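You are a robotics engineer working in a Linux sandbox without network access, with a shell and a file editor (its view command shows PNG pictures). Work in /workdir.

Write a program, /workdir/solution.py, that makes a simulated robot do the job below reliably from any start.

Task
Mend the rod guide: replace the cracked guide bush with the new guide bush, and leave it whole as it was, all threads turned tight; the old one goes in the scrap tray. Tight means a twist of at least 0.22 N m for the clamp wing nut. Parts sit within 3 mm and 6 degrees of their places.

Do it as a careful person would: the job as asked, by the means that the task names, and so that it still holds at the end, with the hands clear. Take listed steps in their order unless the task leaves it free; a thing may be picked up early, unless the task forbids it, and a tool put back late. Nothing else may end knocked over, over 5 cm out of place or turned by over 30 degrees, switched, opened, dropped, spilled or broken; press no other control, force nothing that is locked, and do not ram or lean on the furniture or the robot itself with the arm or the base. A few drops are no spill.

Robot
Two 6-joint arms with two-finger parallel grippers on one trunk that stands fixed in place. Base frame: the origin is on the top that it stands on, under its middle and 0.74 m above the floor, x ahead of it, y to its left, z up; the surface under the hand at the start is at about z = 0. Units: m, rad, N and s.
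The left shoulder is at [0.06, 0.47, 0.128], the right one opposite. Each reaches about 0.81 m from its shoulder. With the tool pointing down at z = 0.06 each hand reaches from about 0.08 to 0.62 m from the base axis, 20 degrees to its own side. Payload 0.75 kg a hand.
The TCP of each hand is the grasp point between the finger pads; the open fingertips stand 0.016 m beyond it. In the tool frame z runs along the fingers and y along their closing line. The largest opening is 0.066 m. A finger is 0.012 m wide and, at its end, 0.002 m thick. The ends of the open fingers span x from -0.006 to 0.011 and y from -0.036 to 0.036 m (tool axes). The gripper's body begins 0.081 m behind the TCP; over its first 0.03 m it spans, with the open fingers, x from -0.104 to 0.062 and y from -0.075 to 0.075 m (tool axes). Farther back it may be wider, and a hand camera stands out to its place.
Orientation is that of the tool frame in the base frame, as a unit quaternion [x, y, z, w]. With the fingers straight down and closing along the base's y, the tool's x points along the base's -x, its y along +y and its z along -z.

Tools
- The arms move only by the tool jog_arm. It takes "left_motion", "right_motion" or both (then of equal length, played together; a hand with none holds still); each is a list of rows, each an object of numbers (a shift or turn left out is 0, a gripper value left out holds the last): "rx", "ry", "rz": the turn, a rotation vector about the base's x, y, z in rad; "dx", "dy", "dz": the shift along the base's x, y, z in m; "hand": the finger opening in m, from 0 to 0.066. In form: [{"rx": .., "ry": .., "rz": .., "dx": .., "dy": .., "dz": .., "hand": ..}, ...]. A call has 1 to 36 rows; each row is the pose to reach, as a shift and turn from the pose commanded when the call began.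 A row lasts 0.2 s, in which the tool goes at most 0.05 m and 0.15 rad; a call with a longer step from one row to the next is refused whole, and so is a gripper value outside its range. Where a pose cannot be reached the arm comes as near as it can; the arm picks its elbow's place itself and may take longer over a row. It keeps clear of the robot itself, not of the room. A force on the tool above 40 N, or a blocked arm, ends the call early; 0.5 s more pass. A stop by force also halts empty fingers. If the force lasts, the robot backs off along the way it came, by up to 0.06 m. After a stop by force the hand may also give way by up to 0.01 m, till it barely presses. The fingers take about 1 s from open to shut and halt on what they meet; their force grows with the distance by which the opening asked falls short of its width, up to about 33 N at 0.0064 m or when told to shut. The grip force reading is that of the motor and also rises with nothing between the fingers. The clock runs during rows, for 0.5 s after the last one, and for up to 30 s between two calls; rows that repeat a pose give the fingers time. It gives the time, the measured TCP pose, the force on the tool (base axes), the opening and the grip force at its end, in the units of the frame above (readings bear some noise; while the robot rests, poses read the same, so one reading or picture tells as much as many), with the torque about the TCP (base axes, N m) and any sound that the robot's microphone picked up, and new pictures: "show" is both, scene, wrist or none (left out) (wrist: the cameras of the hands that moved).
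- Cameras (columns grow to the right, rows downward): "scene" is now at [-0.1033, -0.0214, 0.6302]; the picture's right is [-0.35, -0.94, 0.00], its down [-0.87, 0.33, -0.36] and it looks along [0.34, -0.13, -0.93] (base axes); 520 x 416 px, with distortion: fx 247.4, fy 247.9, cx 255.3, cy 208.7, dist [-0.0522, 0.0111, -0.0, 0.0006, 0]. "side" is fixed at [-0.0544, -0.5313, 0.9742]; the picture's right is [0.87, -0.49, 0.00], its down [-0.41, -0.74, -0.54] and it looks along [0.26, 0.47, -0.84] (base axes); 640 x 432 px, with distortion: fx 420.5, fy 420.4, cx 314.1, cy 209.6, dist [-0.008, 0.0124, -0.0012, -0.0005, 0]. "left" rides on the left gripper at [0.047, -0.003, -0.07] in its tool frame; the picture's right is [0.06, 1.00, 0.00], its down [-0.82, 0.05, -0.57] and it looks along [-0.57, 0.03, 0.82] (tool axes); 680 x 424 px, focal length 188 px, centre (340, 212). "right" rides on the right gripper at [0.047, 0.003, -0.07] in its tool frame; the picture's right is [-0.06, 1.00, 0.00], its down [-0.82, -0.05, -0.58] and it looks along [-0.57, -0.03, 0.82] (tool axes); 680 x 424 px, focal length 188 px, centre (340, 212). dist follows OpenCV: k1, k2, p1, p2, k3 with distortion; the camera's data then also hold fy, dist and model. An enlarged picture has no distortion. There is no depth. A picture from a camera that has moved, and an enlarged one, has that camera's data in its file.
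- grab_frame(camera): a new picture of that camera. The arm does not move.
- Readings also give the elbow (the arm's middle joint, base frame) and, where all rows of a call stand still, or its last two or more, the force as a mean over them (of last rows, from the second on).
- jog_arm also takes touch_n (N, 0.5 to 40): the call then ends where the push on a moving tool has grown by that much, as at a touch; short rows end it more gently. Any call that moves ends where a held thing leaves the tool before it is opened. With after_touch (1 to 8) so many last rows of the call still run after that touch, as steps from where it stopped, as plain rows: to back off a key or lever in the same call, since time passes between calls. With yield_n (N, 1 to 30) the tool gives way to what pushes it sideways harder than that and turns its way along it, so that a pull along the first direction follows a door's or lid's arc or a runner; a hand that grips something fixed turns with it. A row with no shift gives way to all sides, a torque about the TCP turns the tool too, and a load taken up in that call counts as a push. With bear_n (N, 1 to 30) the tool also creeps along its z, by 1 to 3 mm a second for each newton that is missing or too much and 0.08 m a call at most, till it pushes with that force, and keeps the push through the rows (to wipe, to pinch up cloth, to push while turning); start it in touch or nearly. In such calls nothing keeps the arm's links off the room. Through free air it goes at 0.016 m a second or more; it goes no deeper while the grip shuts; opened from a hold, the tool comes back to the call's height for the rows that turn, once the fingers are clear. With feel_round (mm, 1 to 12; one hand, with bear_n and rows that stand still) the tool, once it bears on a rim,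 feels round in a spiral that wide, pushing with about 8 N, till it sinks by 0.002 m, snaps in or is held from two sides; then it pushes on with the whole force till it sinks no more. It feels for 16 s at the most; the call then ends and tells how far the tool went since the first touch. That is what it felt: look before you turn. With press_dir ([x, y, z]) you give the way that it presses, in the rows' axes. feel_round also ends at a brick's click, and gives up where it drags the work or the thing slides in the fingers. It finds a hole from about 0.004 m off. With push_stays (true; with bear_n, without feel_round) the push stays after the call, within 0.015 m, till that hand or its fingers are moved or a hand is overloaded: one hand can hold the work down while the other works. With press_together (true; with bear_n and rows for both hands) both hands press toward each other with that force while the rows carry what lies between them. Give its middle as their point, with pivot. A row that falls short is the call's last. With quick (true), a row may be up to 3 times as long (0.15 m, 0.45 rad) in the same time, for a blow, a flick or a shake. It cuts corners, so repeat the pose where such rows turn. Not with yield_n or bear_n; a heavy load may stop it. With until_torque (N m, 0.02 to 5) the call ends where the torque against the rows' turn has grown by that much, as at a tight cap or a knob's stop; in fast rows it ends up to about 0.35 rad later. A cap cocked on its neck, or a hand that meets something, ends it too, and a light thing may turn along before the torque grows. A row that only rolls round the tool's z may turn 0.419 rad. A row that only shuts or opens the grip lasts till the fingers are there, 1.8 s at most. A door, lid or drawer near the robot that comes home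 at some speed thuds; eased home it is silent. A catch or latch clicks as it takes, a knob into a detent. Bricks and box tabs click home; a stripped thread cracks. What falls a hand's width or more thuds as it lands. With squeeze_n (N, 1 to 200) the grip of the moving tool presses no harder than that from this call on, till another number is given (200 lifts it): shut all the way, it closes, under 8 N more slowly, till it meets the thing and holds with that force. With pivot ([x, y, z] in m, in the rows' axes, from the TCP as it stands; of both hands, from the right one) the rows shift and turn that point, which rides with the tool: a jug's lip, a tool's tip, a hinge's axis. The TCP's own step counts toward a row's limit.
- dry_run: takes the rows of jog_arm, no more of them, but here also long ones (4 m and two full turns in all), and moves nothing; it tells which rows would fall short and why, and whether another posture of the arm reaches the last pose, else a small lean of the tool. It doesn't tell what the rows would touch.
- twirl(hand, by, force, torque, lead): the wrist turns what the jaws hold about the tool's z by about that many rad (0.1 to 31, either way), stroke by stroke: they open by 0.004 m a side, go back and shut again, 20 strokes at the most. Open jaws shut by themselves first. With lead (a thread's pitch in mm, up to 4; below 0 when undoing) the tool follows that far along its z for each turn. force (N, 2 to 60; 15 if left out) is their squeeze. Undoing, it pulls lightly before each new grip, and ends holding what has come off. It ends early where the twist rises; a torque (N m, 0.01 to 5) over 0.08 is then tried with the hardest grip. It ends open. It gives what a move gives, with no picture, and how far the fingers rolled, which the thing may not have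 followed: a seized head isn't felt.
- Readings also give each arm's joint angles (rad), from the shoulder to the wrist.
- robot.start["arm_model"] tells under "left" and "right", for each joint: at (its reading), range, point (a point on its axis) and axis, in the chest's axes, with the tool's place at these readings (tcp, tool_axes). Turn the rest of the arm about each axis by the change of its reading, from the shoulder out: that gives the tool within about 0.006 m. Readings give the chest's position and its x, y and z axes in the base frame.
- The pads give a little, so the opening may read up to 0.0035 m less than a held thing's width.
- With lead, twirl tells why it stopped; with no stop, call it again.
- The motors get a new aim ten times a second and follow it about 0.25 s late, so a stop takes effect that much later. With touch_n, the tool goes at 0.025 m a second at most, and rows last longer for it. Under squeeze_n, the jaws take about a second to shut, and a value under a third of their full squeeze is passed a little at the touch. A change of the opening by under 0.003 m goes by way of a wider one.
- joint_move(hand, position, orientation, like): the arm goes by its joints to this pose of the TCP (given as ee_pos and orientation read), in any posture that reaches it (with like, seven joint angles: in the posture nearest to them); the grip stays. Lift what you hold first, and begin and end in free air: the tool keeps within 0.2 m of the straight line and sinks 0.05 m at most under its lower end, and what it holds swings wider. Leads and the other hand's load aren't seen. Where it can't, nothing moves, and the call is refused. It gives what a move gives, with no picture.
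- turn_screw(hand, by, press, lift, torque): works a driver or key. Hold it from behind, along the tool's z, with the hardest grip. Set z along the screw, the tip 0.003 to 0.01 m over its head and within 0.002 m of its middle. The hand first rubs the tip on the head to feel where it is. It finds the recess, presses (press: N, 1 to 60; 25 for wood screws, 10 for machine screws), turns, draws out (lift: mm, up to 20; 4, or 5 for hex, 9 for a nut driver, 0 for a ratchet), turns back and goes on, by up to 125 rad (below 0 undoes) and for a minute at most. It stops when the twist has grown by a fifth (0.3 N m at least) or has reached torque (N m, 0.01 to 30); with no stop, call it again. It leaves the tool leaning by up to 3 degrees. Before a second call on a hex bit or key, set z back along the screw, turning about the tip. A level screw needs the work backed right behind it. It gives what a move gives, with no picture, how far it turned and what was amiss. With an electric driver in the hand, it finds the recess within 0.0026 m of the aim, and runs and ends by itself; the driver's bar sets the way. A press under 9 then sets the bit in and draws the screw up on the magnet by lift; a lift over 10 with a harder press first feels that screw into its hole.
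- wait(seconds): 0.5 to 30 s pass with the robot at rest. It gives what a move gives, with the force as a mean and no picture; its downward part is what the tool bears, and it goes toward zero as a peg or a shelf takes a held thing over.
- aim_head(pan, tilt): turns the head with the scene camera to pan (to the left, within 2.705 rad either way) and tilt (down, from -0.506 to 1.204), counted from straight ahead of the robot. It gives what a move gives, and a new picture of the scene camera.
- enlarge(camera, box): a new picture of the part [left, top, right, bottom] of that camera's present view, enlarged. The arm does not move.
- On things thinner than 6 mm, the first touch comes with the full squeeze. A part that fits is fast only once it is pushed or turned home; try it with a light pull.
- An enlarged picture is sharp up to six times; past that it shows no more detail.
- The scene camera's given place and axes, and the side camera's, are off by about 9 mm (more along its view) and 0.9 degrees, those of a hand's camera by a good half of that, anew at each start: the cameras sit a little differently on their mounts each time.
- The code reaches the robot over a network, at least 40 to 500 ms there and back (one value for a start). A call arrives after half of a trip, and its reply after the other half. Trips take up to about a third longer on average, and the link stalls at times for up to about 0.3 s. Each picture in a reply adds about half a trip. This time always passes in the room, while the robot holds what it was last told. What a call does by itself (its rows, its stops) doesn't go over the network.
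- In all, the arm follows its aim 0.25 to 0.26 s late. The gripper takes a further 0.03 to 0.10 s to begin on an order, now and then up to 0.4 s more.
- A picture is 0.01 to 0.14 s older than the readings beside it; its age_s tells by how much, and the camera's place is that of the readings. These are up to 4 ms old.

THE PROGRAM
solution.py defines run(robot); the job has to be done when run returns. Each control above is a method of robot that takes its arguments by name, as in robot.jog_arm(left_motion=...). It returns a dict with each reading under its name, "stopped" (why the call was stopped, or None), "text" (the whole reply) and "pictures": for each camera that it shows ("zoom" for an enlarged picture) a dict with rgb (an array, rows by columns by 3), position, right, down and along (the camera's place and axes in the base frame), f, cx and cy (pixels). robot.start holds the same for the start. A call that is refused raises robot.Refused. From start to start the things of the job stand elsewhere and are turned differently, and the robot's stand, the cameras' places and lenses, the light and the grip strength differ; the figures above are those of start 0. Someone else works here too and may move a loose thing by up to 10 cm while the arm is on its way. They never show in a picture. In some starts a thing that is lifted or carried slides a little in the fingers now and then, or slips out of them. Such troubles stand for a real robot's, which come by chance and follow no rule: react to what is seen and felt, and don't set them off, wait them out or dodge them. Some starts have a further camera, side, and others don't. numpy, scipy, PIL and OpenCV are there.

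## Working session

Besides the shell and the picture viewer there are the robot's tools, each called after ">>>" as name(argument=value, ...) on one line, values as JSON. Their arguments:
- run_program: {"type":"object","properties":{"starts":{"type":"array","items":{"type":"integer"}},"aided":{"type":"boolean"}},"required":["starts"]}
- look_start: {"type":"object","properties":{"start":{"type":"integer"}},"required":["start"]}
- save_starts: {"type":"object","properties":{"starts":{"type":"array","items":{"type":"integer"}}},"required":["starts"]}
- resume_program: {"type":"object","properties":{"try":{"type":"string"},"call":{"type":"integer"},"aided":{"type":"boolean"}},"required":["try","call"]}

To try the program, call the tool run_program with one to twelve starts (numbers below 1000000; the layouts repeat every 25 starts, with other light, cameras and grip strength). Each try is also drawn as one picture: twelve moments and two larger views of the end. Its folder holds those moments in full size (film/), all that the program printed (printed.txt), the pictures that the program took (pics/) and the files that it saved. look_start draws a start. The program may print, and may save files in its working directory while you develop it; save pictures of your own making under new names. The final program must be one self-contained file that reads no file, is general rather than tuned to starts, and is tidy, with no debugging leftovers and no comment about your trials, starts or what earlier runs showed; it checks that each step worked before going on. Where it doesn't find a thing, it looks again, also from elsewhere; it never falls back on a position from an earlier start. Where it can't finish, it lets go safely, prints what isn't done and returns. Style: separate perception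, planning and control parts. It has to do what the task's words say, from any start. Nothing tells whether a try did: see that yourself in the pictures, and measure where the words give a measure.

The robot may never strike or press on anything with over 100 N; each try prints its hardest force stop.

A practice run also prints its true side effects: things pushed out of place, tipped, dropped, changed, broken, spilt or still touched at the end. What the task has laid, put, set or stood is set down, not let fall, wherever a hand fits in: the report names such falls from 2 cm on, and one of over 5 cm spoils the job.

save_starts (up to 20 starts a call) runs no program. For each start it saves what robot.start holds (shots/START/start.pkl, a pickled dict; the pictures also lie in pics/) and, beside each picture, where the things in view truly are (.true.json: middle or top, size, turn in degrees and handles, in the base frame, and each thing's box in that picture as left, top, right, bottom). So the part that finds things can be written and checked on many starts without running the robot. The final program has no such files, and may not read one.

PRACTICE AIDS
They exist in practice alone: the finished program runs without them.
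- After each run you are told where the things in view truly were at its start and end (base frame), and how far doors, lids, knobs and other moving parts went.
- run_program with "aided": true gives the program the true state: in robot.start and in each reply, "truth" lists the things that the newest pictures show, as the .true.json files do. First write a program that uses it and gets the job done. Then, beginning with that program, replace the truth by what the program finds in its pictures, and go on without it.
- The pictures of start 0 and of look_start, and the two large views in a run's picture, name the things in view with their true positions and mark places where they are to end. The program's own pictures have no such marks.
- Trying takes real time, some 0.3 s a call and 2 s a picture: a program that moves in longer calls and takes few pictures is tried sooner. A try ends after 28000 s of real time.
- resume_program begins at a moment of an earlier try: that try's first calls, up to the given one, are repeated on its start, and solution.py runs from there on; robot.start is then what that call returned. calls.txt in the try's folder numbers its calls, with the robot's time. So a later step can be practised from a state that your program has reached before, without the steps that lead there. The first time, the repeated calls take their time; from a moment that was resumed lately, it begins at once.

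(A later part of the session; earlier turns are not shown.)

```bash
cd /workdir; cat src/n_job.py src/z_main.py; cat dev_common.py dev1.py dev3.py
```

```text
# ----------------------------------------------------------------------------
# The job
# ----------------------------------------------------------------------------

def seated(part, place, axis):
    """Whether a part lies at this pose in its holder's frame, with this axis of its own in line."""
    off, middle = inv(place) @ part.T, part.kind.middle
    shift, askew = apply(off, middle) - middle, norm(np.cross(off[:3, :3] @ axis, axis))
    return norm(shift[:2]) < 2.8 * MM and abs(shift[2]) < 4.5 * MM and askew < 5 * DEG


class Job(Threading):
    """The steps. Each can be begun again after a trouble, and goes on from how things then are."""

    ROD_PULL = 0.075
    TRIES = 8

    def steps(self):
        return [("find the things", self.prepare),
                ("take the first wing nut off", lambda: self.take_nut_off(0)),
                ("take the second wing nut off", lambda: self.take_nut_off(1)),
                ("take the clamp off", self.take_clamp_off),
                ("draw the rod back", lambda: self.slide_rod(self.ROD_PULL, 5 * MM)),
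                ("put the cracked bush in the tray", self.scrap_old_bush),
                ("fit the new bush", self.fit_new_bush),
                ("push the rod home", lambda: self.slide_rod(0.0, 1.2 * MM)),
                ("put the clamp on", self.put_clamp_on),
                ("screw the first wing nut tight", lambda: self.put_nut_on(0)),
                ("screw the second wing nut tight", lambda: self.put_nut_on(1)),
                ("stand clear", self.free_hands)]

    def prepare(self):
        for hand in (self.left, self.right):
            self.park(hand)
            if not (hand.calibrate() or hand.calibrate()):
                raise Trouble(f"the {hand.side} camera does not show its fingers clearly")
        for part in (self.bench.guide, self.bench.tray, self.bench.new_bush):
            self.survey(part)
        self.take_bearings(self.right)

    def hand_for(self, part, places):
        return self.able_hands(part, [self.bench.guide.pose @ place for place in places])[0]

    def nut_places(self, index):
        """The poses at which a nut's thread begins."""
        return [flat_pose(*STUDS[index][:2], CLAMP_TOP + self.THREAD, k * np.pi / 4) for k in range(8)]

    def take_nut_off(self, index):
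        nut = self.bench.nuts[index]
        hand = self.hand_for(nut, self.nut_places(index))
        if nut.holder is self.bench.guide:
            self.unscrew(hand, nut, STUDS[index])
        self.put_aside(self.fetch(nut), nut, hand)

    def take_clamp_off(self):
        clamp = self.bench.clamp
        self.put_aside(self.fetch(clamp), clamp, self.hand_for(clamp, [pose(SADDLE)]))

    def slide_rod(self, to, within):
        hand, rod, guide = self.right, self.bench.rod, self.bench.guide
        self.use(hand)
        for _ in range(4):
            self.seize(hand, rod, [guide.pose @ pose((to, 0, ROD_HEIGHT))])
            for _ in range(10):
                at = (inv(guide.pose) @ rod.pose)[0, 3]
                if abs(to - at) < within / 2:
                    break
                goal = guide.pose @ pose((at + np.clip(to - at, -0.02, 0.02), 0, ROD_HEIGHT)) @ inv(rod.T)
                self.look(hand, hand.go(goal, speed=0.008, free=False, show="wrist"))
                note("rod", mmdeg(difference(guide.pose, rod.pose)), ft(hand))
            self.let_go(hand, rod, guide, True)
            note("rod at", mmdeg(difference(np.eye(4), rod.T)))
            if abs(rod.T[0, 3] - to) < within:
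                return
        raise Trouble("the rod does not slide")

    def scrapped(self):
        bush = self.bench.old_bush
        at = apply(inv(self.bench.tray.pose), bush.middle)
        return bush.holder is Table and np.abs(at[:2]).max() < 0.05 and at[2] < 0.035

    def scrap_old_bush(self):
        bush, tray = self.bench.old_bush, self.bench.tray
        if self.scrapped():
            return
        hand = self.fetch(bush, [raised(tray.pose, BUSH_RADIUS)], anyhow=True)
        rest = best_rest(bush.kind, bush.grasp, bush.T, [0 * X])
        for _ in range(3):
            before = tray.middle
            places = [tray.pose @ flat_pose(0, 0, TRAY_FLOOR, k * np.pi / 2) @ rest.T for k in range(4)]
            place = places[self.room.easiest(hand, [[P @ inv(bush.T)] for P in places])]
            view = self.look(hand, self.travel(hand, raised(place, 0.09) @ inv(bush.T), show="wrist"), False)
            if not self.bench.measure(view, tray, spread_of(6, 4, 1, 3)):
                raise Trouble("the scrap tray is not where it was", tray)
            if norm((tray.middle - before)[:2]) < 0.012:
                break
        self.lower(hand, bush, place, rest.pressed)
        self.let_go(hand, bush, Table, False)
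        if not self.scrapped():
            raise Trouble("the cracked bush is not in the tray")

    def fit(self, part, places, mouth):
        hand = self.fetch(part, [self.bench.guide.pose @ place for place in places])
        self.insert(hand, part, places, mouth)

    def fit_new_bush(self):
        bush = self.bench.new_bush
        self.fit(bush, [flat_pose(*SADDLE, yaw) for yaw in (0, np.pi)], 0.016)
        if not seated(bush, pose(SADDLE), X):
            raise Trouble("the new bush does not sit in the saddle")

    def put_clamp_on(self):
        clamp = self.bench.clamp
        self.fit(clamp, [pose(SADDLE)], STUD_TOP - SADDLE[2])
        if not seated(clamp, pose(SADDLE), Y):
            raise Trouble("the clamp does not sit on the saddle")

    def put_nut_on(self, index):
        nut, places, start = self.bench.nuts[index], self.nut_places(index), CLAMP_TOP + self.THREAD
        if nut.holder is not self.bench.guide or nut.T[2, 3] > start + 2.5 * MM:
            self.fit(nut, places, STUD_TOP - start)
        self.screw_down(self.hand_for(nut, places), nut, STUDS[index])

    def free_hands(self):
        """Lets go of what is fixed, takes note of what has been lost, and parks the hands."""
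        for hand in (self.left, self.right):
            part = self.load(hand)
            if hand.arm.blocked and part is not self.bench.rod:
                self.back_off(hand)
            if part is self.bench.rod:
                part.put(self.bench.guide)
            elif part:
                hand.grip(0.0)
                if hand.opening < part.grasp.width - 4.5 * MM:
                    part.put(Table, raised(part.pose, 0.015 - part.middle[2]))
                    part.lost = True
            if not self.load(hand):
                hand.grip(max(hand.opening, 0.044))
            self.park(hand)

    def regroup(self, missing):
        """After a trouble: finds the guide again, and then whatever is not where it was thought to be."""
        bench = self.bench
        self.free_hands()
        self.head.pans.rotate()
        if bench.guide.holder is None:
            return
        if missing is bench.guide:
            self.survey(missing)
        view = self.take_bearings(self.right)
        if missing is bench.tray:
            self.survey(missing)
        elif missing is bench.rod:
            bench.measure(view, missing, spread_of(25, 1, 1, 1))
        elif missing and missing.kind.tumbles and missing.holder in (Table, bench.guide):
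            missing.lost = True
        for part in bench.parts:
            if part.lost:
                self.locate(part)

    def attempt(self, step):
        trouble = None
        for _ in range(self.TRIES):
            try:
                if trouble:
                    self.regroup(trouble.missing)
                return step()
            except Trouble as new_trouble:
                trouble = new_trouble
                note("TROUBLE", trouble)
        raise trouble

    def give_up(self):
        """Sets down what is held and stands clear, as far as that can still be done."""
        for action in (self.free_hands, lambda: self.unload(self.left), lambda: self.unload(self.right), self.free_hands):
            try:
                action()
            except Trouble as trouble:
                print(f"While standing clear: {trouble}.")

    def unload(self, hand):
        if self.load(hand):
            self.put_aside(hand, self.load(hand), hand)


def run(robot):
    job = Job(Link(robot))
    steps = job.steps()
    for index, (_, step) in enumerate(steps):
        try:
            job.attempt(step)
        except Trouble as trouble:
            job.give_up()
            print(f"Stopped, because {trouble}. Not done: {'; '.join(name for name, _ in steps[index:])}.")
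            return
    print("The rod guide has its new bush, both wing nuts are tight, and the cracked bush is in the tray.")

import pickle, time
np.set_printoptions(linewidth=200, suppress=True)
class Rec:
    def __init__(s, robot):
        s._r=robot; s.start=robot.start; s.Refused=robot.Refused; s.log=[('start',{},robot.start)]; REC[0]=s
    def __getattr__(s, name):
        f=getattr(s._r,name)
        def call(**k):
            r=f(**k); s.log.append((name,k,{**r,'pictures':{c:{a:(b if a!='rgb' else None) for a,b in p.items()} for c,p in r.get('pictures',{}).items()}})); return r
        return call
    def save(s):
        import zlib
        pickle.dump(s.log,open('log.pkl','wb')); pickle.dump(KEPT,open('fits.pkl','wb'))
def mmdeg(d): return np.round(np.r_[np.asarray(d)[:3]*1e3,np.asarray(d)[3:]/DEG],2)
def truth(r,name): return [t for t in r['truth'] if t['name']==name]
LOGF=open('log.txt','w')
def say(*a): print(*a,file=LOGF,flush=True)
def err(h,goal):
    T=h.pose; return mmdeg(np.r_[apply(T,Z*FINGER_END)-apply(goal,Z*FINGER_END),turn_vector(T@inv(goal))])
def ft(h): return h.arm.reading('contact_force'),h.arm.reading('torque'),h.opening,h.arm.reading('gripper_force')
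PICS=True; COUNT=[0]
KEPT=[]
def keep_record(n,a,pic,keep):
    b,part,extra=keep; v=pic[0]; KN={id(globals()[k]):k for k in('BASE','TRAY','ROD','BUSH','OLD_BUSH','CLAMP','NUT')}
    state=[(p.name,KN[id(p.kind)],p.pose if p.holder and (p.holder is not b.guide or b.guide.holder) else None,p.as_built,type(p.holder).__name__,p.lost) for p in b.parts]
    KEPT.append(dict(call=n,what=a[0],camera=v.camera.copy(),blocked=zlib.compress(np.packbits(v.blocked>0).tobytes()),state=state,index=b.parts.index(part),extra=extra,
        T=pic[2].T,share=pic[2].share,count=pic[2].count,truth=REC[0].log[-1][2].get('truth')))
def note(*a,pic=None,keep=None):
    n=len(REC[0].log)-1+BASECALL[0]
    say(n,*[str(x).replace('array','') if not isinstance(x,np.ndarray) else '['+' '.join(f'{v:g}' for v in np.round(x,2))+']' for x in a])
    if keep: keep_record(n,a,pic,keep)
    if pic and PICS:
        v,b,fit,o=pic; COUNT[0]+=1; T=inv(v.camera)@fit.T
        im=v.rgb.copy(); ol=Outline(v,b,T,[Placed(o,inv(fit.T))],3.0)
        if len(ol.points):
            for x,y in np.round(ol.at(T)[0]).astype(int): im[max(y,0):y+1,max(x,0):x+1]=(0,255,0)
        cv2.imwrite(f'f{n:03d}_{COUNT[0]}.jpg',im[...,::-1],[1,92])
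REC=[None]; BASECALL=[0]
def freeze(job):
    import copy
    names={id(Table):'table',id(job.bench.guide):'guide',id(job.left):'left',id(job.right):'right',id(None):None}
    d={'parts':[{**{k:v for k,v in vars(p).items() if k not in('kind','grasp')},'holder':names[id(p.holder)]} for p in job.bench.parts]}
    for h in (job.left,job.right):
        d[h.side]=({k:v for k,v in vars(h.arm).items() if k not in('link','chain')},{k:v for k,v in vars(h.bearings).items() if k!='chain'},h.mount)
    d['room']={k:(v.astype(np.float16) if v.dtype!=bool else v) for k,v in vars(job.room).items() if k!='bench'}
    d['call']=len(REC[0].log)-1+BASECALL[0]; d['start']={k:v for k,v in START[0].items() if k not in('pictures','truth')}
    return copy.deepcopy(d)
def thaw(d,job):
    b=job.bench; H={'table':Table,'guide':b.guide,'left':job.left,'right':job.right,None:None}
    for p,v in zip(b.parts,d['parts']): vars(p).update(v); p.holder=H[v['holder']]
    for h in (job.left,job.right):
        a,be,h.mount=d[h.side]; vars(h.arm).update(a); vars(h.bearings).update(be)
    vars(job.room).update({k:(v.astype(float) if v.dtype!=bool else v) for k,v in d['room'].items()}); BASECALL[0]=d['call']
START=[None]
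def begin(robot):
    robot=Rec(robot); d=pickle.loads(zlib.decompress(base64.b64decode(BLOB))) if BLOB else None
    now=robot.start
    if d:
        pics={s:robot._r.grab_frame(camera=s)['pictures'][s] for s in('left','right')}
        robot.start={**d['start'],**{k:v for k,v in now.items() if k not in('truth','arm_model')},'pictures':pics}
    START[0]=d['start'] if d else now
    link=Link(robot); job=Job(link)
    if d: thaw(d,job); BASECALL[0]+=2
    return robot,link,job,d['next'] if d else 0
def truthline(link,job):
    G=job.bench.guide.pose; tr=link.readings.get('truth',[]); g=[t for t in tr if t['name']=='rod guide']
    if g: G=flat_pose(*g[0]['centre'][:2],0,g[0]['yaw']*DEG)
    return [(t['name'][:9],*np.round(apply(inv(G),t['centre'])*1e3).astype(int).tolist(),round(wrap(t['yaw']*DEG-heading(G[:3,0]))/DEG),t['tilt']) for t in tr if 'tilt' in t and any(w in t['name'] for w in('bush','shift','nut'))]
STEP=[0]; DROPS=[1,2,2,3,5,6]; LAST=7
def inject(job,robot):
    """dev only: opens the fingers part of the way along a carry, once in each step named in DROPS"""
    rng=np.random.default_rng(int(robot.start['pictures']['right']['rgb'].sum())); left=list(DROPS if isinstance(DROPS,list) else rng.choice([1,2,3,5,6,8,9,10],DROPS,replace=False)); note("drops in",left); travel=Handling.travel
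    def dropping(s,hand,goal,**o):
        part=s.load(hand); here=hand.pose
        if part and part.grasp.proper and STEP[0] in left and norm((goal-here)[:2,3])>0.04:
            left.remove(STEP[0]); t=rng.uniform(0,1)**1.3
            A,B=[raised(T,max(s.CLEAR-s.lowest(hand,T),0)) for T in(here,goal)]
            mid=pose(A[:3,3]+t*(B-A)[:3,3],turn(t*turn_vector(B@inv(A)))@A[:3,:3]@turn(rng.normal(0,.12,3)))
            hand.go(A,mid); hand.grip(hand.opening+0.008); hand.grip(0.0); note('DROP',part.name,round(t,2),np.round(apply(inv(s.bench.guide.pose),part.middle)*1e3))
            raise Trouble('dropped on purpose')
        return travel(s,hand,goal,**o)
    Handling.travel=dropping
def run(robot):
    robot,link,job,first=begin(robot)
    if DROPS: inject(job,robot)
    try:
        for i,(name,f) in list(enumerate(job.steps()))[first:LAST]:
            note('=====',i,name,link.readings['time_s']); STEP[0]=i; job.attempt(f)
            note('truth',truthline(link,job))
            pickle.dump({**freeze(job),'next':i+1},open(f'cp_{i}.pkl','wb'))
        print('done')
    except Trouble as t: print('gave up:',i,t); note('GAVE UP',t); job.give_up()
    finally: robot.save()
KINDS=['nut']; N=5; OVER=0.35
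def tilt_of(link,part):
    w={'wing nut':'nut','clamp':'bush clamp','new bush':'new guide'}[part.name]
    return [(np.round(np.array(t['centre'])*1e3).astype(int).tolist(),t['tilt']) for t in link.readings.get('truth') or [] if w in t['name'] and 'tilt' in t and abs(t['centre'][2]-.071)>.001]
def run(robot):
    robot,link,job,first=begin(robot); b=job.bench
    rng=np.random.default_rng(int(link.readings['right_joint angles'][3]*1e3)+int(robot.start['pictures']['right']['rgb'].sum()))
    steps=job.steps(); done=[first]
    def upto(k):
        for i in range(done[0],k+1):
            note('=====',i,steps[i][0]); job.attempt(steps[i][1]); pickle.dump({**freeze(job),'next':i+1},open(f'cp_{i}.pkl','wb'))
        done[0]=max(done[0],k+1)
    try:
        for kind in KINDS:
            upto({'bush':0,'nut':1,'clamp':3}[kind])
            part,places={'bush':(b.new_bush,[pose(SADDLE)]),'nut':(b.nuts[0],job.nut_places(0)),'clamp':(b.clamp,[pose(SADDLE)])}[kind]
            get=lambda: job.fetch(part,[b.guide.pose@P for P in places])
            hand=job.attempt(get)
            for n in range(N):
                over=rng.uniform()<OVER
                P=job.room.free_place(part,best_rest(part.kind,part.grasp,part.T).T,apply(b.guide.pose,SADDLE),[hand]); T=P@inv(part.T)
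                if over: T[:2,3]=apply(b.guide.pose,mm(rng.uniform(-90,10),rng.uniform(-70,70),0))[:2]
                lean=rng.normal(0,.15,3) if kind=='nut' or over else rng.choice([-1,1])*rng.uniform(.5,.8)*X
                T=T@pose(rotation=turn(lean)); T=raised(T,0.1-job.lowest(hand,T))
                try: job.travel(hand,T)
                except Trouble as t: note('no way to drop',t)
                hand.grip(hand.opening+0.012); hand.grip(0.0); c0=len(robot.log); t0=time.process_time(); note('DROP',part.name,over)
                state=[0]
                def again():
                    if not state[0]: state[0]=1; raise Trouble('dropped on purpose')
                    return get()
                hand=job.attempt(again)
                note('RECOVERED',kind,'over' if over else 'aside',len(robot.log)-c0,'calls',round(time.process_time()-t0),'cpu')
            job.attempt(lambda: job.put_aside(get(),part,job.right))
        print('done')
    except Trouble as t: print('gave up:',t); note('GAVE UP',t); job.give_up()
    finally: robot.save()
```

```bash
cd /workdir; cat src/d_view.py src/e_sight.py
```

```text
# ----------------------------------------------------------------------------
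# Perception: pictures, and fitting a body's edges to them
# ----------------------------------------------------------------------------

class View:
    """One picture, free of distortion, with its camera's pose."""

    def __init__(self, picture):
        rgb = np.ascontiguousarray(picture["rgb"])
        self.f, self.centre = float(picture["f"]), np.array([picture["cx"], picture["cy"]]) - 0.5
        if picture.get("dist") is not None:
            cx, cy = self.centre
            given = np.array([[self.f, 0, cx], [0, picture.get("fy", self.f), cy], [0, 0, 1]])
            wanted = np.array([[self.f, 0, cx], [0, self.f, cy], [0, 0, 1]])
            rgb = cv2.undistort(rgb, given, np.asarray(picture["dist"], float), None, wanted)
        axes = np.column_stack([picture["right"], picture["down"], picture["along"]])
        self.camera = pose(picture["position"], Rotation.from_matrix(axes).as_matrix())
        self.rgb = rgb
        self.size = np.array(rgb.shape[1::-1])
        self.smooth = cv2.GaussianBlur(rgb.astype(np.float32), (0, 0), 0.6)
        self.blocked = np.zeros(rgb.shape[:2], np.uint8)
        self._slopes = {}

    def project(self, points):
        points = np.asarray(points, float)
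        return points[..., :2] / np.maximum(points[..., 2:], 1e-4) * self.f + self.centre

    def rays(self, pixels):
        flat = (np.asarray(pixels, float) - self.centre) / self.f
        return np.concatenate([flat, np.ones(flat.shape[:-1] + (1,))], axis=-1)

    def pixels(self, points):
        """Where points of the room show."""
        return self.project(apply(inv(self.camera), points))

    def on_level(self, pixel, height):
        """Where a pixel's ray meets a level plane."""
        ray = self.camera[:3, :3] @ self.rays(pixel)
        return self.camera[:3, 3] + ray * (height - self.camera[2, 3]) / min(ray[2], -1e-6)

    def scale(self, point):
        """Pixels per metre at a point of the room."""
        return self.f / max(apply(inv(self.camera), point)[2], 0.02)

    def coarseness(self, point):
        """By how many pixels an edge at a point of the room may miss that of a model."""
        return float(np.clip(0.25 * MM * self.scale(point), 1, 2))

    def frame(self, camera, point, radius):
        """The box to enlarge so that a ball round this point fills it, with the camera at that pose."""
        point = apply(inv(camera), point)
        half = self.size / 2 * np.clip(2 * radius * self.f / max(point[2], 0.02) / self.size[1], 0.2, 1)
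        middle = np.clip(self.project(point), half, self.size - half)
        return [int(round(v)) for v in (*(middle - half), *(middle + half))]

    def sample(self, image, pixels):
        pixels = np.asarray(pixels, np.float32)
        return cv2.remap(image, pixels[..., 0], pixels[..., 1], cv2.INTER_LINEAR,
                         borderMode=cv2.BORDER_REPLICATE)

    def tones(self, pixels):
        """The logarithms of the brightness at these pixels, and of their red and blue against it."""
        logs = np.log(self.sample(self.smooth, np.clip(pixels, -10, 5000)) + 8)
        return logs[..., 1], logs[..., 0] - logs[..., 1], logs[..., 2] - logs[..., 1]

    def free(self, pixels, margin=3):
        inside = ((pixels >= margin) & (pixels < self.size - 1 - margin)).all(-1)
        at = np.clip(np.round(pixels), 0, self.size - 1).astype(int)
        return inside & (self.blocked[at[..., 1], at[..., 0]] == 0)

    def edge_maps(self, blur):
        """For eight directions of the edge's normal, how near each pixel is to such an edge."""
        if blur not in self._slopes:
            image = cv2.GaussianBlur(self.smooth, (0, 0), 0.8)
            gx, gy = cv2.Sobel(image, -1, 1, 0) / 8, cv2.Sobel(image, -1, 0, 1) / 8
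            xx, yy, xy = (gx * gx).sum(2), (gy * gy).sum(2), (gx * gy).sum(2)
            direction = 0.5 * np.arctan2(2 * xy, xx - yy)
            strength = np.sqrt(xx + yy) / (6 + 0.06 * image.mean(2))
            strength = np.clip(2 * strength - 0.5, 0, 1) * (self.blocked == 0)
            disc = cv2.getStructuringElement(cv2.MORPH_ELLIPSE, (2 * (blur // 2) + 1,) * 2)
            maps = []
            for k in range(8):
                near = np.exp(-(wrap(direction - k * np.pi / 8, np.pi) / 0.33) ** 2)
                spread = cv2.dilate((strength * near).astype(np.float32), disc)
                maps.append(cv2.GaussianBlur(spread, (0, 0), 0.4 * blur + 0.3))
            self._slopes[blur] = np.array(maps)
        return self._slopes[blur]


class Outline:
    """The edge points of a body that a view shows, with the body at pose T in the camera's axes."""

    def __init__(self, view, body, T, others=(), spacing=4.0):
        eye = inv(T)[:3, 3]
        step = max(spacing * norm(eye) / view.f, 0.5 * MM)
        points, tangents = body.edges(eye, step)
        keep = (np.abs((unit(points - eye) * tangents).sum(1)) < 0.93) & ~body.hides(eye, points)
        self.view, self.points, self.tangents = view, points[keep], tangents[keep]
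        self.unhindered = len(self.points)
        self.keep((apply(T, self.points)[:, 2] > 0.015) & view.free(view.project(apply(T, self.points))))
        for shape in others:
            self.keep(~shape.hides(eye, self.points))

    def keep(self, chosen):
        self.points, self.tangents = self.points[chosen], self.tangents[chosen]

    def at(self, T):
        """Pixels of the points and the edges' normals there."""
        pixels = self.view.project(apply(T, self.points))
        along = unit(self.view.project(apply(T, self.points + 1e-4 * self.tangents)) - pixels)
        return pixels, np.column_stack([-along[:, 1], along[:, 0]])

    def best_shift(self, T, reach, stride, blur):
        """The shift in pixels under which the outline finds most evidence, and that evidence."""
        pixels, normals = self.at(T)
        bins = np.round(np.arctan2(normals[:, 1], normals[:, 0]) * 8 / np.pi).astype(int) % 8
        steps = np.arange(-(reach // stride), reach // stride + 1) * stride
        at = np.round(pixels).astype(int)
        columns = np.clip(at[:, 0, None, None] + steps[None, None, :], 0, self.view.size[0] - 1)
        rows = np.clip(at[:, 1, None, None] + steps[None, :, None], 0, self.view.size[1] - 1)
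        evidence = self.view.edge_maps(blur)[bins[:, None, None], rows, columns].mean(0)
        row, column = np.unravel_index(evidence.argmax(), evidence.shape)
        return np.array([steps[column], steps[row]], float), float(evidence.max())

    def search(self, T, reach):
        """Looks along each normal for an edge: its pixel, the normal and a weight (0 if none)."""
        view = self.view
        pixels, normals = self.at(T)
        offsets = np.arange(-reach - 1.5, reach + 1.6, 0.5)
        line = pixels[:, None] + offsets[None, :, None] * normals[:, None]
        along = np.column_stack([normals[:, 1], -normals[:, 0]])[:, None]
        profile = sum(view.sample(view.smooth, line + k * along) for k in (-1.5, 0, 1.5)) / 3
        slope = np.linalg.norm(profile[:, 2:] - profile[:, :-2], axis=2)
        left, middle, right = slope[:, :-2], slope[:, 1:-1], slope[:, 2:]
        strength = middle / (5 + 0.05 * profile[:, 2:-2].mean(2))
        peak = (middle > left) & (middle >= right) & (strength > 0.45) & view.free(line[:, 2:-2], 1)
        offsets = offsets[2:-2]
        merit = peak * np.minimum(strength, 2.5) * np.exp(-0.5 * (offsets / (0.7 * reach)) ** 2)
        rows, best = np.arange(len(pixels)), merit.argmax(1)
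        a, b, c = left[rows, best], middle[rows, best], right[rows, best]
        found = offsets[best] + 0.25 * (a - c) / np.minimum(a - 2 * b + c, -1e-6) * peak[rows, best]
        weight = peak[rows, best] * np.minimum(strength[rows, best] / 1.5, 1)
        return pixels + found[:, None] * normals, normals, weight

    def misfit(self, T, targets, normals):
        """Distances from the found edges in pixels, and their change with a small motion of the body."""
        q = apply(T, self.points)
        residual = ((self.view.project(q) - targets) * normals).sum(1)
        gradient = np.column_stack([normals, -(normals * q[:, :2]).sum(1) / q[:, 2]]) * self.view.f / q[:, 2:]
        gradient = gradient @ T[:3, :3]
        return residual, np.hstack([gradient, np.cross(self.points, gradient)])


class Fit:
    """Result of fitting: the body's pose, the share and count of edge points met, and how sure the pose is."""

    def __init__(self, T, share=0.0, count=0, information=None):
        self.T, self.share, self.count = T, share, count
        self.merit = share * count / (count + 8)
        self.information = np.zeros((6, 6)) if information is None else information


def spread_of(shift, height, tilt, yaw):
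    """How far a pose may be off, from millimetres and degrees."""
    return np.r_[shift * MM, shift * MM, height * MM, tilt * DEG, tilt * DEG, yaw * DEG]


def refine(view, body, start, spread, others, reaches=(8, 6, 4, 3, 2), spacing=3.0):
    """Fits the body's pose in the room to the picture's edges; others may hide it."""
    turned = np.kron(np.eye(2), start[:3, :3])
    stiffness = turned.T @ np.diag(1 / spread ** 2) @ turned
    T = prior = inv(view.camera) @ start
    coarseness = view.coarseness(start[:3, 3])
    for reach in np.array(reaches) * coarseness:
        outline = Outline(view, body, T, [Placed(others, inv(view.camera @ T))], spacing)
        if len(outline.points) < 12:
            return Fit(start)
        targets, normals, weight = outline.search(T, reach)
        for scale in (0.6 * reach, 0.4 * reach, 0.25 * reach):
            residual, jacobian = outline.misfit(T, targets, normals)
            w = weight / (1 + (residual / scale) ** 2) ** 2 / max(1.0, 0.5 * reach) ** 2
            information = jacobian.T @ (w[:, None] * jacobian)
            pull = jacobian.T @ (w * residual) + stiffness @ difference(prior, T)
            T = T @ nudge(-np.linalg.solve(information + stiffness, pull))
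    met = (weight > 0) & (np.abs(outline.misfit(T, targets, normals)[0]) < coarseness)
    return Fit(view.camera @ T, float(met.mean()), int(met.sum()), information)


def proof(view, body, T, others):
    """How well a picture bears out a body at pose T, from 0 to 1.

    Clutter lends an outline edges in one or two directions, so they have to be met in all of them, and
    little of the outline may be hidden.
    """
    seen, coarseness = inv(view.camera) @ T, view.coarseness(T[:3, 3])
    outline = Outline(view, body, seen, [Placed(others, inv(T))], 3.0)
    if len(outline.points) < 40:
        return 0.0
    targets, normals, weight = outline.search(seen, 2 * coarseness)
    across, along = (np.linalg.norm(np.subtract(*view.sample(view.smooth, [targets + way, targets - way])), axis=1)
                     for way in (1.5 * normals, normals[:, ::-1] * (1.5, -1.5)))
    met = (weight > 0) & (np.abs(outline.misfit(seen, targets, normals)[0]) < coarseness) & (along < 0.3 * across)
    directions = np.cos(np.arctan2(normals[:, 1:], normals[:, :1]) - np.arange(8) * np.pi / 8) ** 16
    shares = (met @ directions + met.mean() + 1e-3) / (directions.sum(0) + 1)
    return float(np.exp(np.log(shares).mean()) * np.sqrt(len(met) / outline.unhindered))


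def slid_home(view, body, middle, trials, reach):
    """Slides each trial pose level, by up to this reach, to where its outline suits best. The best come first."""
    scale, ranked = view.scale(apply(trials[0], middle)), []
    blur, pixels = int(np.clip(1.2 * MM * scale, 5, 11)), int(np.ceil(reach * scale))
    for trial in trials:
        centre, T = apply(trial, middle), inv(view.camera) @ trial
        outline = Outline(view, body, T, spacing=blur + 1)
        if len(outline.points) > 15:
            shift, evidence = outline.best_shift(T, pixels, max(blur // 2, 2 + pixels // 35), blur)
            slid = pose(view.on_level(view.pixels(centre) + shift, centre[2]) - centre) @ trial
            ranked.append((evidence * (1 - 1 / np.sqrt(len(outline.points))), slid))
    return [trial for _, trial in sorted(ranked, key=lambda pair: -pair[0])]


def leading_fits(view, body, middle, trials, reach, spread, others, count=6):
    """Refines the trial poses that suit the picture best."""
    return [refine(view, body, trial, spread, others, (10, 7, 5, 4, 3, 2), 4.0)
            for trial in slid_home(view, body, middle, trials, reach)[:count]] or [Fit(trials[0])]


def best_fit(*arguments):
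    return max(leading_fits(*arguments), key=lambda fit: fit.merit)


def turned_about(T, point, vector):
    """Pose T turned about a point of its own, by a rotation vector in the room's axes."""
    centre, R = apply(T, point), turn(vector)
    return pose(centre - R @ centre, R) @ T


def depth_reversed(view, T, middle):
    """The pose at which a body that is its own mirror image in y has the same silhouette, near and far exchanged."""
    ray = unit(apply(T, middle) - view.camera[:3, 3])
    rotation = (np.eye(3) - 2 * np.outer(ray, ray)) @ T[:3, :3] * (1, -1, 1)
    return pose(apply(T, middle) - rotation @ middle, rotation)


def scattered(T, middle, spread, count):
    """Poses strewn round T in height and turn."""
    steps = np.random.default_rng(count).normal(size=(count, 4)) * spread[2:]
    return [pose(Z * step[0]) @ turned_about(T, middle, step[1:]) for step in steps]


def nominal_mount(side):
    """The hand camera's pose in the tool's frame, as drawn."""
    s = 1 if side == "right" else -1
    axes = np.array([(-0.0596 * s, 0.9982, 0), (-0.8167, -0.0487 * s, -0.5749), (-0.5739, -0.0344 * s, 0.8182)])
    return pose(mm(47.2, 2.8 * s, -69.8), Rotation.from_matrix(axes.T).as_matrix())


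def find_mount(side, shots):
    """The hand camera's true pose in the tool's frame, from (view, opening) pairs; None if unsure."""
    drawn = inv(nominal_mount(side))
    view, opening = shots[0]
    candidates = []
    for depth in np.arange(-0.04, 0.041, 0.002):
        T = pose(Z * depth) @ drawn
        outline = Outline(view, finger_edges(opening), T, spacing=5)
        outline.keep(outline.points[:, 2] > -5 * MM)
        if len(outline.points) > 8:
            shift, evidence = outline.best_shift(T, 45, 2, 3)
            candidates.append((evidence, pose(np.r_[shift * (0.09 + depth) / view.f, 0]) @ T))
    T = max(candidates, key=lambda c: c[0])[1]
    stiffness = np.diag(1 / np.r_[[0.03] * 3, [0.7 * DEG] * 3] ** 2)
    for reach in (10, 7, 5, 3, 2, 2):
        outlines = [Outline(v, finger_edges(w), T, spacing=5) for v, w in shots]
        found = [o.search(T, reach) for o in outlines]
        for scale in (0.6 * reach, 0.3 * reach):
            information, pull, met = stiffness.copy(), stiffness @ difference(drawn, T), []
            for outline, (targets, normals, weight) in zip(outlines, found):
                residual, jacobian = outline.misfit(T, targets, normals)
                w = weight / (1 + (residual / scale) ** 2) ** 2
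                information += jacobian.T @ (w[:, None] * jacobian)
                pull += jacobian.T @ (w * residual)
                met += list((weight > 0) & (np.abs(residual) < 1.2))
            T = T @ nudge(-np.linalg.solve(information, pull))
    return inv(T) if np.mean(met) > 0.7 else None


def block_fingers(view, mount, opening):
    for hull in finger_hulls(opening):
        points = apply(inv(mount), hull)
        points[:, 2] = np.maximum(points[:, 2], 4 * MM)
        cv2.fillConvexPoly(view.blocked, cv2.convexHull(view.project(points).astype(np.int32)), 1)
    view.blocked = cv2.dilate(view.blocked, np.ones((7, 7), np.uint8))


COLOURS = {"blue": lambda red, blue: (red < -0.07) & (blue > 0.03),
           "red": lambda red, blue: red > 0.38,
           "yellow": lambda red, blue: (blue < -0.95) & (red < 0.6)}


class Plan:
    """A picture laid flat on the table, to pick out colours and free room."""

    CELL = 3 * MM
    POINTS = np.stack(np.meshgrid(np.arange(-0.12, 0.63, CELL), np.arange(-0.51, 0.51, CELL), indexing="ij"), -1)

    def __init__(self, view, height=0.0):
        points = np.dstack([self.POINTS, np.full(self.POINTS.shape[:2], height)])
        pixels = view.pixels(points)
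        self.eye, self.points = view.camera[:3, 3], points
        self.seen = view.free(pixels) & (apply(inv(view.camera), points)[..., 2] > 0.02)
        self.light, self.red, self.blue = view.tones(pixels)

    def coloured(self, colour):
        return COLOURS[colour](self.red, self.blue) & self.seen

    def standing_out(self):
        """Where the colour differs from that all round."""
        tones = np.clip(np.dstack([self.light * 40, self.red * 160 + 128, self.blue * 80 + 128]), 0, 255).astype(np.uint8)
        contrast = np.linalg.norm(tones - cv2.medianBlur(tones, 25).astype(float), axis=2)
        return np.clip(contrast / 16 - 0.4, 0, 1) * self.seen

    def covered(self, body):
        """The cells that a body hides, and those next to them."""
        coarse = self.points[::2, ::2]
        hidden = body.hides(self.eye, coarse.reshape(-1, 3)).reshape(coarse.shape[:2])
        hidden = cv2.resize(hidden.astype(np.uint8), self.seen.shape[::-1], interpolation=cv2.INTER_NEAREST)
        return cv2.dilate(hidden, np.ones((5, 5), np.uint8)) > 0

    def bare(self):
        """Where the table's wood shows."""
        woody = self.seen & (self.red > 0.03) & (self.red < 0.35) & (self.blue < -0.2) & (self.blue > -0.7)
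        if not woody.any():
            return woody
        red, blue = self.red - np.median(self.red[woody]), self.blue - np.median(self.blue[woody])
        wood = self.seen & (np.abs(red) < 0.13) & (blue > -0.3) & (blue < 0.15)
        return cv2.medianBlur(wood.astype(np.uint8), 3) > 0

    def patches(self, mask, radius, count):
        """The middles of the patches of about this radius that stand out most, and by how much they do."""
        mask = mask.astype(np.float32)
        inner, outer = (cv2.GaussianBlur(mask, (0, 0), k * radius / self.CELL) for k in (0.5, 1.2))
        merit, found = inner - outer, []
        while len(found) < count and merit.max() > 0.06:
            middle = self.POINTS[np.unravel_index(merit.argmax(), merit.shape)]
            found.append((middle, float(merit.max())))
            merit[np.linalg.norm(self.POINTS - middle, axis=2) < 1.5 * radius] = 0
        return found

    @classmethod
    def depth(cls, mask):
        """How far inside the mask each cell lies; below zero outside it."""
        inside, outside = (cv2.distanceTransform(m.astype(np.uint8), cv2.DIST_L2, 5) for m in (mask, ~mask))
        return np.clip(inside - outside, -1e3, 1e3) * cls.CELL

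    @classmethod
    def read(cls, chart, points):
        cells = np.round((np.asarray(points)[..., :2] - cls.POINTS[0, 0]) / cls.CELL).astype(int)
        cells = np.clip(cells, 0, np.array(chart.shape) - 1)
        return chart[cells[..., 0], cells[..., 1]]

    @classmethod
    def within(cls, T, low, high):
        """The cells under a rectangle in the frame T."""
        local = (cls.POINTS - T[:2, 3]) @ T[:2, :2]
        return ((local > low) & (local < high)).all(-1)
```

```bash
cd /workdir; cat src/f_bench.py; cat tmp/p5.py; cat offline.py; cat tmp/h3.py
```

```text
# ----------------------------------------------------------------------------
# Perception: what is known of the things
# ----------------------------------------------------------------------------

class Table:
    pose, up = np.eye(4), Z


class Part:
    """A thing whose pose T is kept in the frame of its holder: the table, the guide or a hand."""

    up = Z

    def __init__(self, name, kind, holder=None, T=None, seat=None):
        self.name, self.kind, self.holder, self.T, self.seat = name, kind, holder, T, seat
        self.as_built = self.lost = False
        self.grasp, self.tries = None, []

    @property
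    def pose(self):
        return self.holder.pose @ self.T

    @property
    def middle(self):
        return apply(self.pose, self.kind.middle)

    def put(self, holder, where=None):
        self.T = inv(holder.pose) @ (self.pose if where is None else where)
        self.holder, self.as_built, self.lost = holder, False, False
        x = self.T[:3, 0]
        if self.kind.round_about_x and abs(x[2]) < 0.9:
            z = unit(holder.up - x * (x @ holder.up))
            self.T[:3, :3] = np.column_stack([x, np.cross(z, x), z])


class Find:
    """A pose at which a view seems to show a part, and how well the view bears that out."""

    def __init__(self, view, T, rating):
        self.view, self.T, self.rating = view, T, rating


def best_first(finds):
    return sorted(finds, key=lambda find: -find.rating)


def grounded(view, kind, T):
    """A part's pose, slid along the line of sight until it rests on the table, if it nearly does."""
    height, ray = apply(T, kind.points)[:, 2].min(), (T - view.camera)[:3, 3]
    return pose(-ray * height / ray[2]) @ T if height < 3.5 * MM else T


class Bench:
    """The things of the job, and measuring them in pictures."""

    SURE, GOOD, FAIR = 0.8, 0.7, 0.58
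    PROVEN, LIKELY = 0.6, 0.37
    PERCHES = mm((-40, 0, 58), (-40, -28, 62), (-40, 28, 62), (-8, -18, 30), (-8, 18, 30), (24, -18, 30), (24, 18, 30))

    def __init__(self):
        self.guide = guide = Part("rod guide", BASE)
        self.tray = Part("scrap tray", TRAY)
        self.new_bush = Part("new bush", BUSH, seat=SADDLE)
        self.rod = Part("rod", ROD, guide, pose(Z * ROD_HEIGHT))
        self.clamp = Part("clamp", CLAMP, guide, pose(SADDLE), SADDLE)
        self.old_bush = Part("cracked bush", OLD_BUSH, guide, pose(SADDLE), SADDLE)
        self.nuts = [Part("wing nut", NUT, guide, pose(stud + Z * CLAMP_TOP), stud + Z * CLAMP_TOP) for stud in STUDS]
        self.parts = [guide, self.tray, self.new_bush, self.rod, self.clamp, self.old_bush, *self.nuts]
        self.rod.as_built = self.clamp.as_built = self.old_bush.as_built = True

    def known(self, *left_out):
        return [p for p in self.parts if self.guide.holder and p.holder and not p.lost and p not in left_out]

    def others(self, *left_out):
        """All that is known but the parts named, as one body in the room's frame."""
        return Body(*[Placed(part.kind.body, part.pose) for part in self.known(*left_out)])

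    def cloud(self, *left_out):
        """Points on the edges of all that is known but the parts named."""
        return np.vstack([apply(part.pose, part.kind.points) for part in self.known(*left_out)])

    def whole_guide(self):
        """The guide with the parts that have not been moved, and everything else."""
        built = [p for p in self.parts if p.as_built]
        return Body(BASE.body, *[Placed(p.kind.body, p.T) for p in built]), self.others(self.guide, *built)

    def over_guide(self, point, margin):
        return (np.abs(apply(inv(self.guide.pose), point)[:2]) < mm(100, 65) + margin).all()

    def sight(self, hand, view, insist):
        """Fits the guide in a hand's view, and so corrects both its pose and the hand's. Tells if it was found."""
        G, (body, others) = self.guide.pose, self.whole_guide()
        fit = refine(view, body, G, spread_of(4, 4, 1.2, 1.2), others, spacing=4.0)
        if insist and (fit.share < self.GOOD or hand.bearings.seen_at is None):
            trials = [pose(Z * z) @ G @ flat_pose(0, 0, 0, yaw * DEG)
                      for z in mm(-20, -10, 0, 10, 20) for yaw in range(-9, 10, 3)]
            wide = best_fit(view, body, BASE.middle, trials, 0.05, spread_of(10, 10, 3.5, 3.5), others)
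            fit = max(fit, wide, key=lambda f: f.share)
        note("sight", round(fit.share, 2), fit.count, mmdeg(difference(G, fit.T)), pic=(view, body, fit, others))
        if fit.share < (self.FAIR if insist else self.GOOD) or fit.count < 60:
            return False
        seen = hand.mount @ inv(view.camera) @ fit.T
        self.guide.T = hand.bearings.learn(hand.arm.joints, G, seen, fit.information)
        view.camera = hand.camera
        return True

    def measure(self, view, part, spread):
        """Fits a part near its known pose, and keeps the result if it is good."""
        kind, start, others = part.kind, part.pose, self.others(part)
        fit = refine(view, kind.body, start, spread, others)
        if fit.share < self.SURE:
            trials = [start] + scattered(start, kind.middle, 1.5 * spread, 80)
            wide = best_fit(view, kind.body, kind.middle, trials, 3 * spread[0], spread, others)
            fit = wide if wide.share > fit.share + 0.04 else fit
        note("measure", part.name, round(fit.share, 2), fit.count, mmdeg(difference(start, fit.T)), pic=(view, kind.body, fit, others), keep=(self, part, spread))
        if fit.share >= self.FAIR:
            part.put(part.holder, grounded(view, kind, fit.T) if part.holder is Table and kind.tumbles else fit.T)
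        return fit.share >= self.FAIR

    def places(self, view, part, near):
        """The points of a view at which a part may lie, the likeliest first: where the colour tells, or on the guide."""
        kind, plan = part.kind, Plan(view, 0.015)
        mask = plan.coloured(kind.colour) if kind.colour else plan.standing_out() * ~plan.coloured("blue")
        if kind.tumbles and not kind.colour:
            mask = mask * (1 - 0.3 * plan.bare()) * ~plan.covered(self.others(part))
        patches = plan.patches(mask, kind.radius if kind.colour else 0.016, 8 if kind.colour else 40)
        places = [(norm(patch - near[:2]) - 0.25 * merit, np.r_[patch, 0.015]) for patch, merit in patches]
        if part.holder and kind.tumbles:
            perches = apply(self.guide.pose, [part.seat + kind.middle, *self.PERCHES])
            places += [(norm((perch - near)[:2]) - 0.04 * (k == 0), perch)
                       for k, perch in enumerate(perches) if view.free(view.pixels(perch))]
        return [place for _, place in sorted(places, key=lambda pair: pair[0])[:10]]

    def search(self, view, part, near, closer):
        """The finds of a part anywhere in a view, the best first. closer(point, radius) gives a closer view."""
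        large, finds = not part.kind.tumbles, []
        for place in self.places(view, part, near):
            zoom = closer(place, 0.012 + 1.45 * part.kind.radius)
            finds.append((self.find_standing if large else self.find_tumbled)(zoom, part, place))
            note("search", part.name, round(finds[-1].rating, 2), mmdeg(difference(np.eye(4), finds[-1].T)), pic=(zoom, part.kind.body, Fit(finds[-1].T, finds[-1].rating), self.others(part)), keep=(self, part, place))
            expected = norm((apply(finds[-1].T, part.kind.middle) - near)[:2]) < 0.03
            if finds[-1].rating >= (self.SURE if large else self.PROVEN - 0.12 * expected):
                break
        return [find for find in best_first(finds) if find.rating >= (self.FAIR if large else self.LIKELY)]

    def find_standing(self, view, part, place):
        """Fits a large thing that stands level on the table near a place, turned any way."""
        kind = part.kind
        body, others = self.whole_guide() if part is self.guide else (kind.body, self.others(part))
        trials = [flat_pose(*place[:2], 0, yaw) for yaw in np.arange(0, kind.period, 7.5 * DEG)]
        fit = best_fit(view, body, kind.middle, trials, 0.012 + 0.45 * kind.radius, spread_of(10, 6, 0.5, 5), others)
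        return Find(view, flat_pose(*fit.T[:2, 3], 0, heading(fit.T[:3, 0])), fit.share * (fit.count >= 60))

    def find_tumbled(self, view, part, place):
        """Fits a small part that lies near a place in any way: on its seat, on the table or on something."""
        kind, rng = part.kind, np.random.default_rng(0)
        spread, others, pixel = spread_of(6, 8, 10, 10), self.others(part), view.pixels(place)
        highest, trials = CLAMP_TOP if self.over_guide(place, 0.03) else PLATE_TOP, []
        for k in range(600):
            tumble = turn(kind.tumbles[k % len(kind.tumbles)] * np.pi / 2)
            rotation = turn(Z * rng.uniform(0, 2 * np.pi)) @ turn(rng.normal(0, 1 if k % 5 == 0 else 0.15, 3)) @ tumble
            floor = highest * rng.uniform() ** 2 if k % 2 else rng.uniform(place[2] - 0.02, place[2])
            rest = raised(kind.resting(rotation), max(floor, 0))
            trials.append(pose(view.on_level(pixel, apply(rest, kind.middle)[2]) * (1, 1, 0)) @ rest)
        trials += [self.guide.pose @ flat_pose(*(part.seat + Z * z), yaw * DEG)
                   for z in mm(0, 7) for yaw in range(0, 180, 15)]
        leaders = slid_home(view, kind.body, kind.middle, trials, 0.006 + 0.5 * kind.radius)[:8] or trials[:1]
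        trials = [T for leader in leaders for T in scattered(leader, kind.middle, 0.7 * spread, 16)] + leaders

        def finds(trials, count):
            fits = leading_fits(view, kind.body, kind.middle, trials, 0.004, spread, others, count)
            return [self.rate(view, part, fit.T) for fit in fits]
        best = best_first(finds(trials, 10))[0]
        turned = [turned_about(best.T, kind.middle, best.T[:3, axis] * angle)
                  for axis in range(3) for angle in (-np.pi / 2, np.pi / 2, np.pi)]
        return best_first([best, *finds(turned, 4), *finds([depth_reversed(view, best.T, kind.middle)], 1)])[0]

    def rate(self, view, part, T):
        """A pose as a find. It counts for nothing if the colour is wrong, or if it is that of the part's twin."""
        kind, pixel = part.kind, view.pixels(apply(T, part.kind.middle))
        twins = [p.middle for p in self.parts if p.kind is kind and p is not part and not p.lost]
        taken = any(norm(view.pixels(twin) - pixel) < 0.6 * kind.radius * view.scale(twin) for twin in twins)
        _, red, blue = view.tones(view.pixels(apply(T, 0.75 * kind.points))[None])
        wrong = taken or (COLOURS["yellow"](red, blue).mean() > 0.5) != (kind.colour == "yellow")
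        return Find(view, T, 0.0 if wrong else proof(view, kind.body, T, self.others(part)))

    def confirm(self, view, part, find):
        """A find fitted anew in a view from another side, and rated by how well it then suits both views."""
        kind, others, spread, finds = part.kind, self.others(part), spread_of(5, 8, 10, 10), []
        trials = [find.T] + scattered(find.T, kind.middle, spread, 120)
        poses = [fit.T for fit in leading_fits(view, kind.body, kind.middle, trials, 0.012, spread, others)]
        for T in poses + [self.find_tumbled(view, part, apply(find.T, kind.middle)).T]:
            again = best_fit(find.view, kind.body, kind.middle, [T], 0.004, spread_of(1.5, 1.5, 1.5, 1.5), others).T
            both = self.rate(view, part, T).rating * self.rate(find.view, part, again).rating
            finds.append(Find(view, T, np.sqrt(both)))
        note("confirm", part.name, round(find.rating, 2), np.array([f.rating for f in finds]), mmdeg(difference(np.eye(4), best_first(finds)[0].T)), pic=(view, kind.body, Fit(best_first(finds)[0].T, best_first(finds)[0].rating), others), keep=(self, part, find.T))
        return best_first(finds)[0]

    def found(self, part, T):
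        """Takes note of a part's pose after a search, and of whether it sits on its seat in the guide."""
        if part.holder and part.kind.period == np.pi and part.pose[:3, 0] @ T[:3, 0] < 0:
            T = T @ flat_pose(0, 0, 0, np.pi)
        off = apply(inv(self.guide.pose), T[:3, 3]) - part.seat if part.kind.tumbles else X
        part.put(self.guide if norm(off[:2]) < 4 * MM and off[2] > -6 * MM else Table, T)
import sys,time; sys.path.insert(0,'/workdir')
from offline import *
rng=np.random.default_rng(0)
for k in range(0,12):
    job,place=make(k); b=job.bench; out=[]
    for part,R in((b.nuts[0],turn(X*119*DEG)),(b.clamp,turn(Y*180*DEG)),(b.new_bush,turn(Y*90*DEG))):
        keep=(part.holder,part.T)
        for n in range(2):
            xy=apply(b.guide.pose,mm(rng.uniform(-160,-120),rng.uniform(-100,100),0) if n else mm(rng.uniform(-80,20),rng.choice([-1,1])*rng.uniform(100,130),0))
            part.put(Table,pose(xy)@part.kind.resting(turn(Z*rng.uniform(0,7))@R)); t=time.time()
            (g,c),h=min(((job.room.best_grasp(h,part,(),False),h) for h in(job.right,job.left)),key=lambda x:x[0][1])
            if g is None: out.append(f'NONE{xy[:2]}'); continue
            part.holder,part.T,part.grasp=h,inv(g.T),g; rest=best_rest(part.kind,g,part.T)
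            P=job.room.free_place(part,rest.T,apply(b.guide.pose,SADDLE),[h,job.right]); T=P@inv(part.T); q=h.joints_for(T)
            out.append(f'{h.side[0]}{c:.1f}{"T" if rest.tips else "s"}/{job.room.cost(h,[T,raised(T,.1)])+job.room.hindrance(part,T,g.opening):.1f}({P[0,3]:.2f},{P[1,3]:.2f})')
        part.holder,part.T=keep
    print(k,*out,round(time.time()-t,1))
"""a Job with no robot behind it, placed by the truth of a saved start"""
from lib import *
np.set_printoptions(linewidth=200,suppress=True,precision=2)
def things(k): return [t for f in sorted(glob.glob(f'shots/{k}/pics/*.true.json')) for t in (lambda j:j if isinstance(j,list) else j['things'])(json.load(open(f)))]
def make(k):
    class R: start=pickle.load(open(f'shots/{k}/start.pkl','rb')); Refused=ValueError
    job=Job(Link(R)); b=job.bench; tr=things(k)
    def T(w,z=None):
        t=[t for t in tr if t['name']==w and 'centre' in t][0]; return flat_pose(*t['centre'][:2],t['centre'][2] if z is None else z,t['yaw']*DEG)
    b.guide.put(Table,T('rod guide',0)); b.tray.put(Table,T('scrap tray',0)); b.new_bush.put(Table,T('new guide bush'))
    job.room.chart(View(R.start['pictures']['scene']))
    def place(hand,P):
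        q=hand.joints_for(P); full=np.zeros(7); full[hand.chain.used]=q; W=hand.chain.tool_pose(q)
        hand.link.readings.update({f'{hand.side}_joint angles':full,f'{hand.side}_ee_pos':W[:3,3],f'{hand.side}_orientation':Rotation.from_matrix(W[:3,:3]).as_quat()})
    return job,place
"""h3.py run word [lo hi]: short story of a run"""
import pickle,sys,glob,numpy as np
for run in sorted(glob.glob(f'runs/{sys.argv[1]}*')):
    word=sys.argv[2].split(','); lo,hi=(int(sys.argv[3]),int(sys.argv[4])) if len(sys.argv)>3 else (0,10**6)
    L=pickle.load(open(f'{run}/log.pkl','rb')); ev={}; print('##',run,len(L)); off=0
    lines=[l.split() for l in open(f'{run}/log.txt')]; base=int(lines[0][0]) if lines[0][0].isdigit() else 0
    for w in lines:
        if not w[0].isdigit(): continue
        n=int(w[0])-base
        if w[1]=='seize': s='grip'+('' if 'True' in w[:5] else str(round(float(w[-2].strip('(,'))*1e3)))
        elif w[1]=='rest': s='' if float(w[3])<.7 and w[2]=='False' else ('tip' if w[2]=='True' else 'swing')+w[3]
        elif w[1]=='TROUBLE': s='' if 'purpose' in w else '!'+' '.join(w[2:14])
        elif w[1]=='confirm': s='c'+str(max(float(x.strip('[]')) for x in ' '.join(w).split('[')[1].split(']')[0].split()))
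        elif w[1] in('DROP','RECOVERED','GAVE'): s=' '.join(w[1:])
        else: continue
        if s: ev.setdefault(n,[]).append(s)
    last=None; out=[]
    for i in range(lo,min(hi,len(L))):
        r=L[i][2]; t=[(round(t['centre'][2]*1e3),round(t['tilt'])) for t in r.get('truth') or [] if any(w in t['name'] for w in word) and 'tilt' in t and abs(t['centre'][2]-.071)>.001]
        last=t or last
        for s in ev.get(i,[]):
            out.append(('\n' if s.startswith('DROP') else '')+f'{i+base}:{s}'+(str(last).replace(' ','').strip('[]') if s[0] in 'c!' else ''))
    print(' '.join(out))
```

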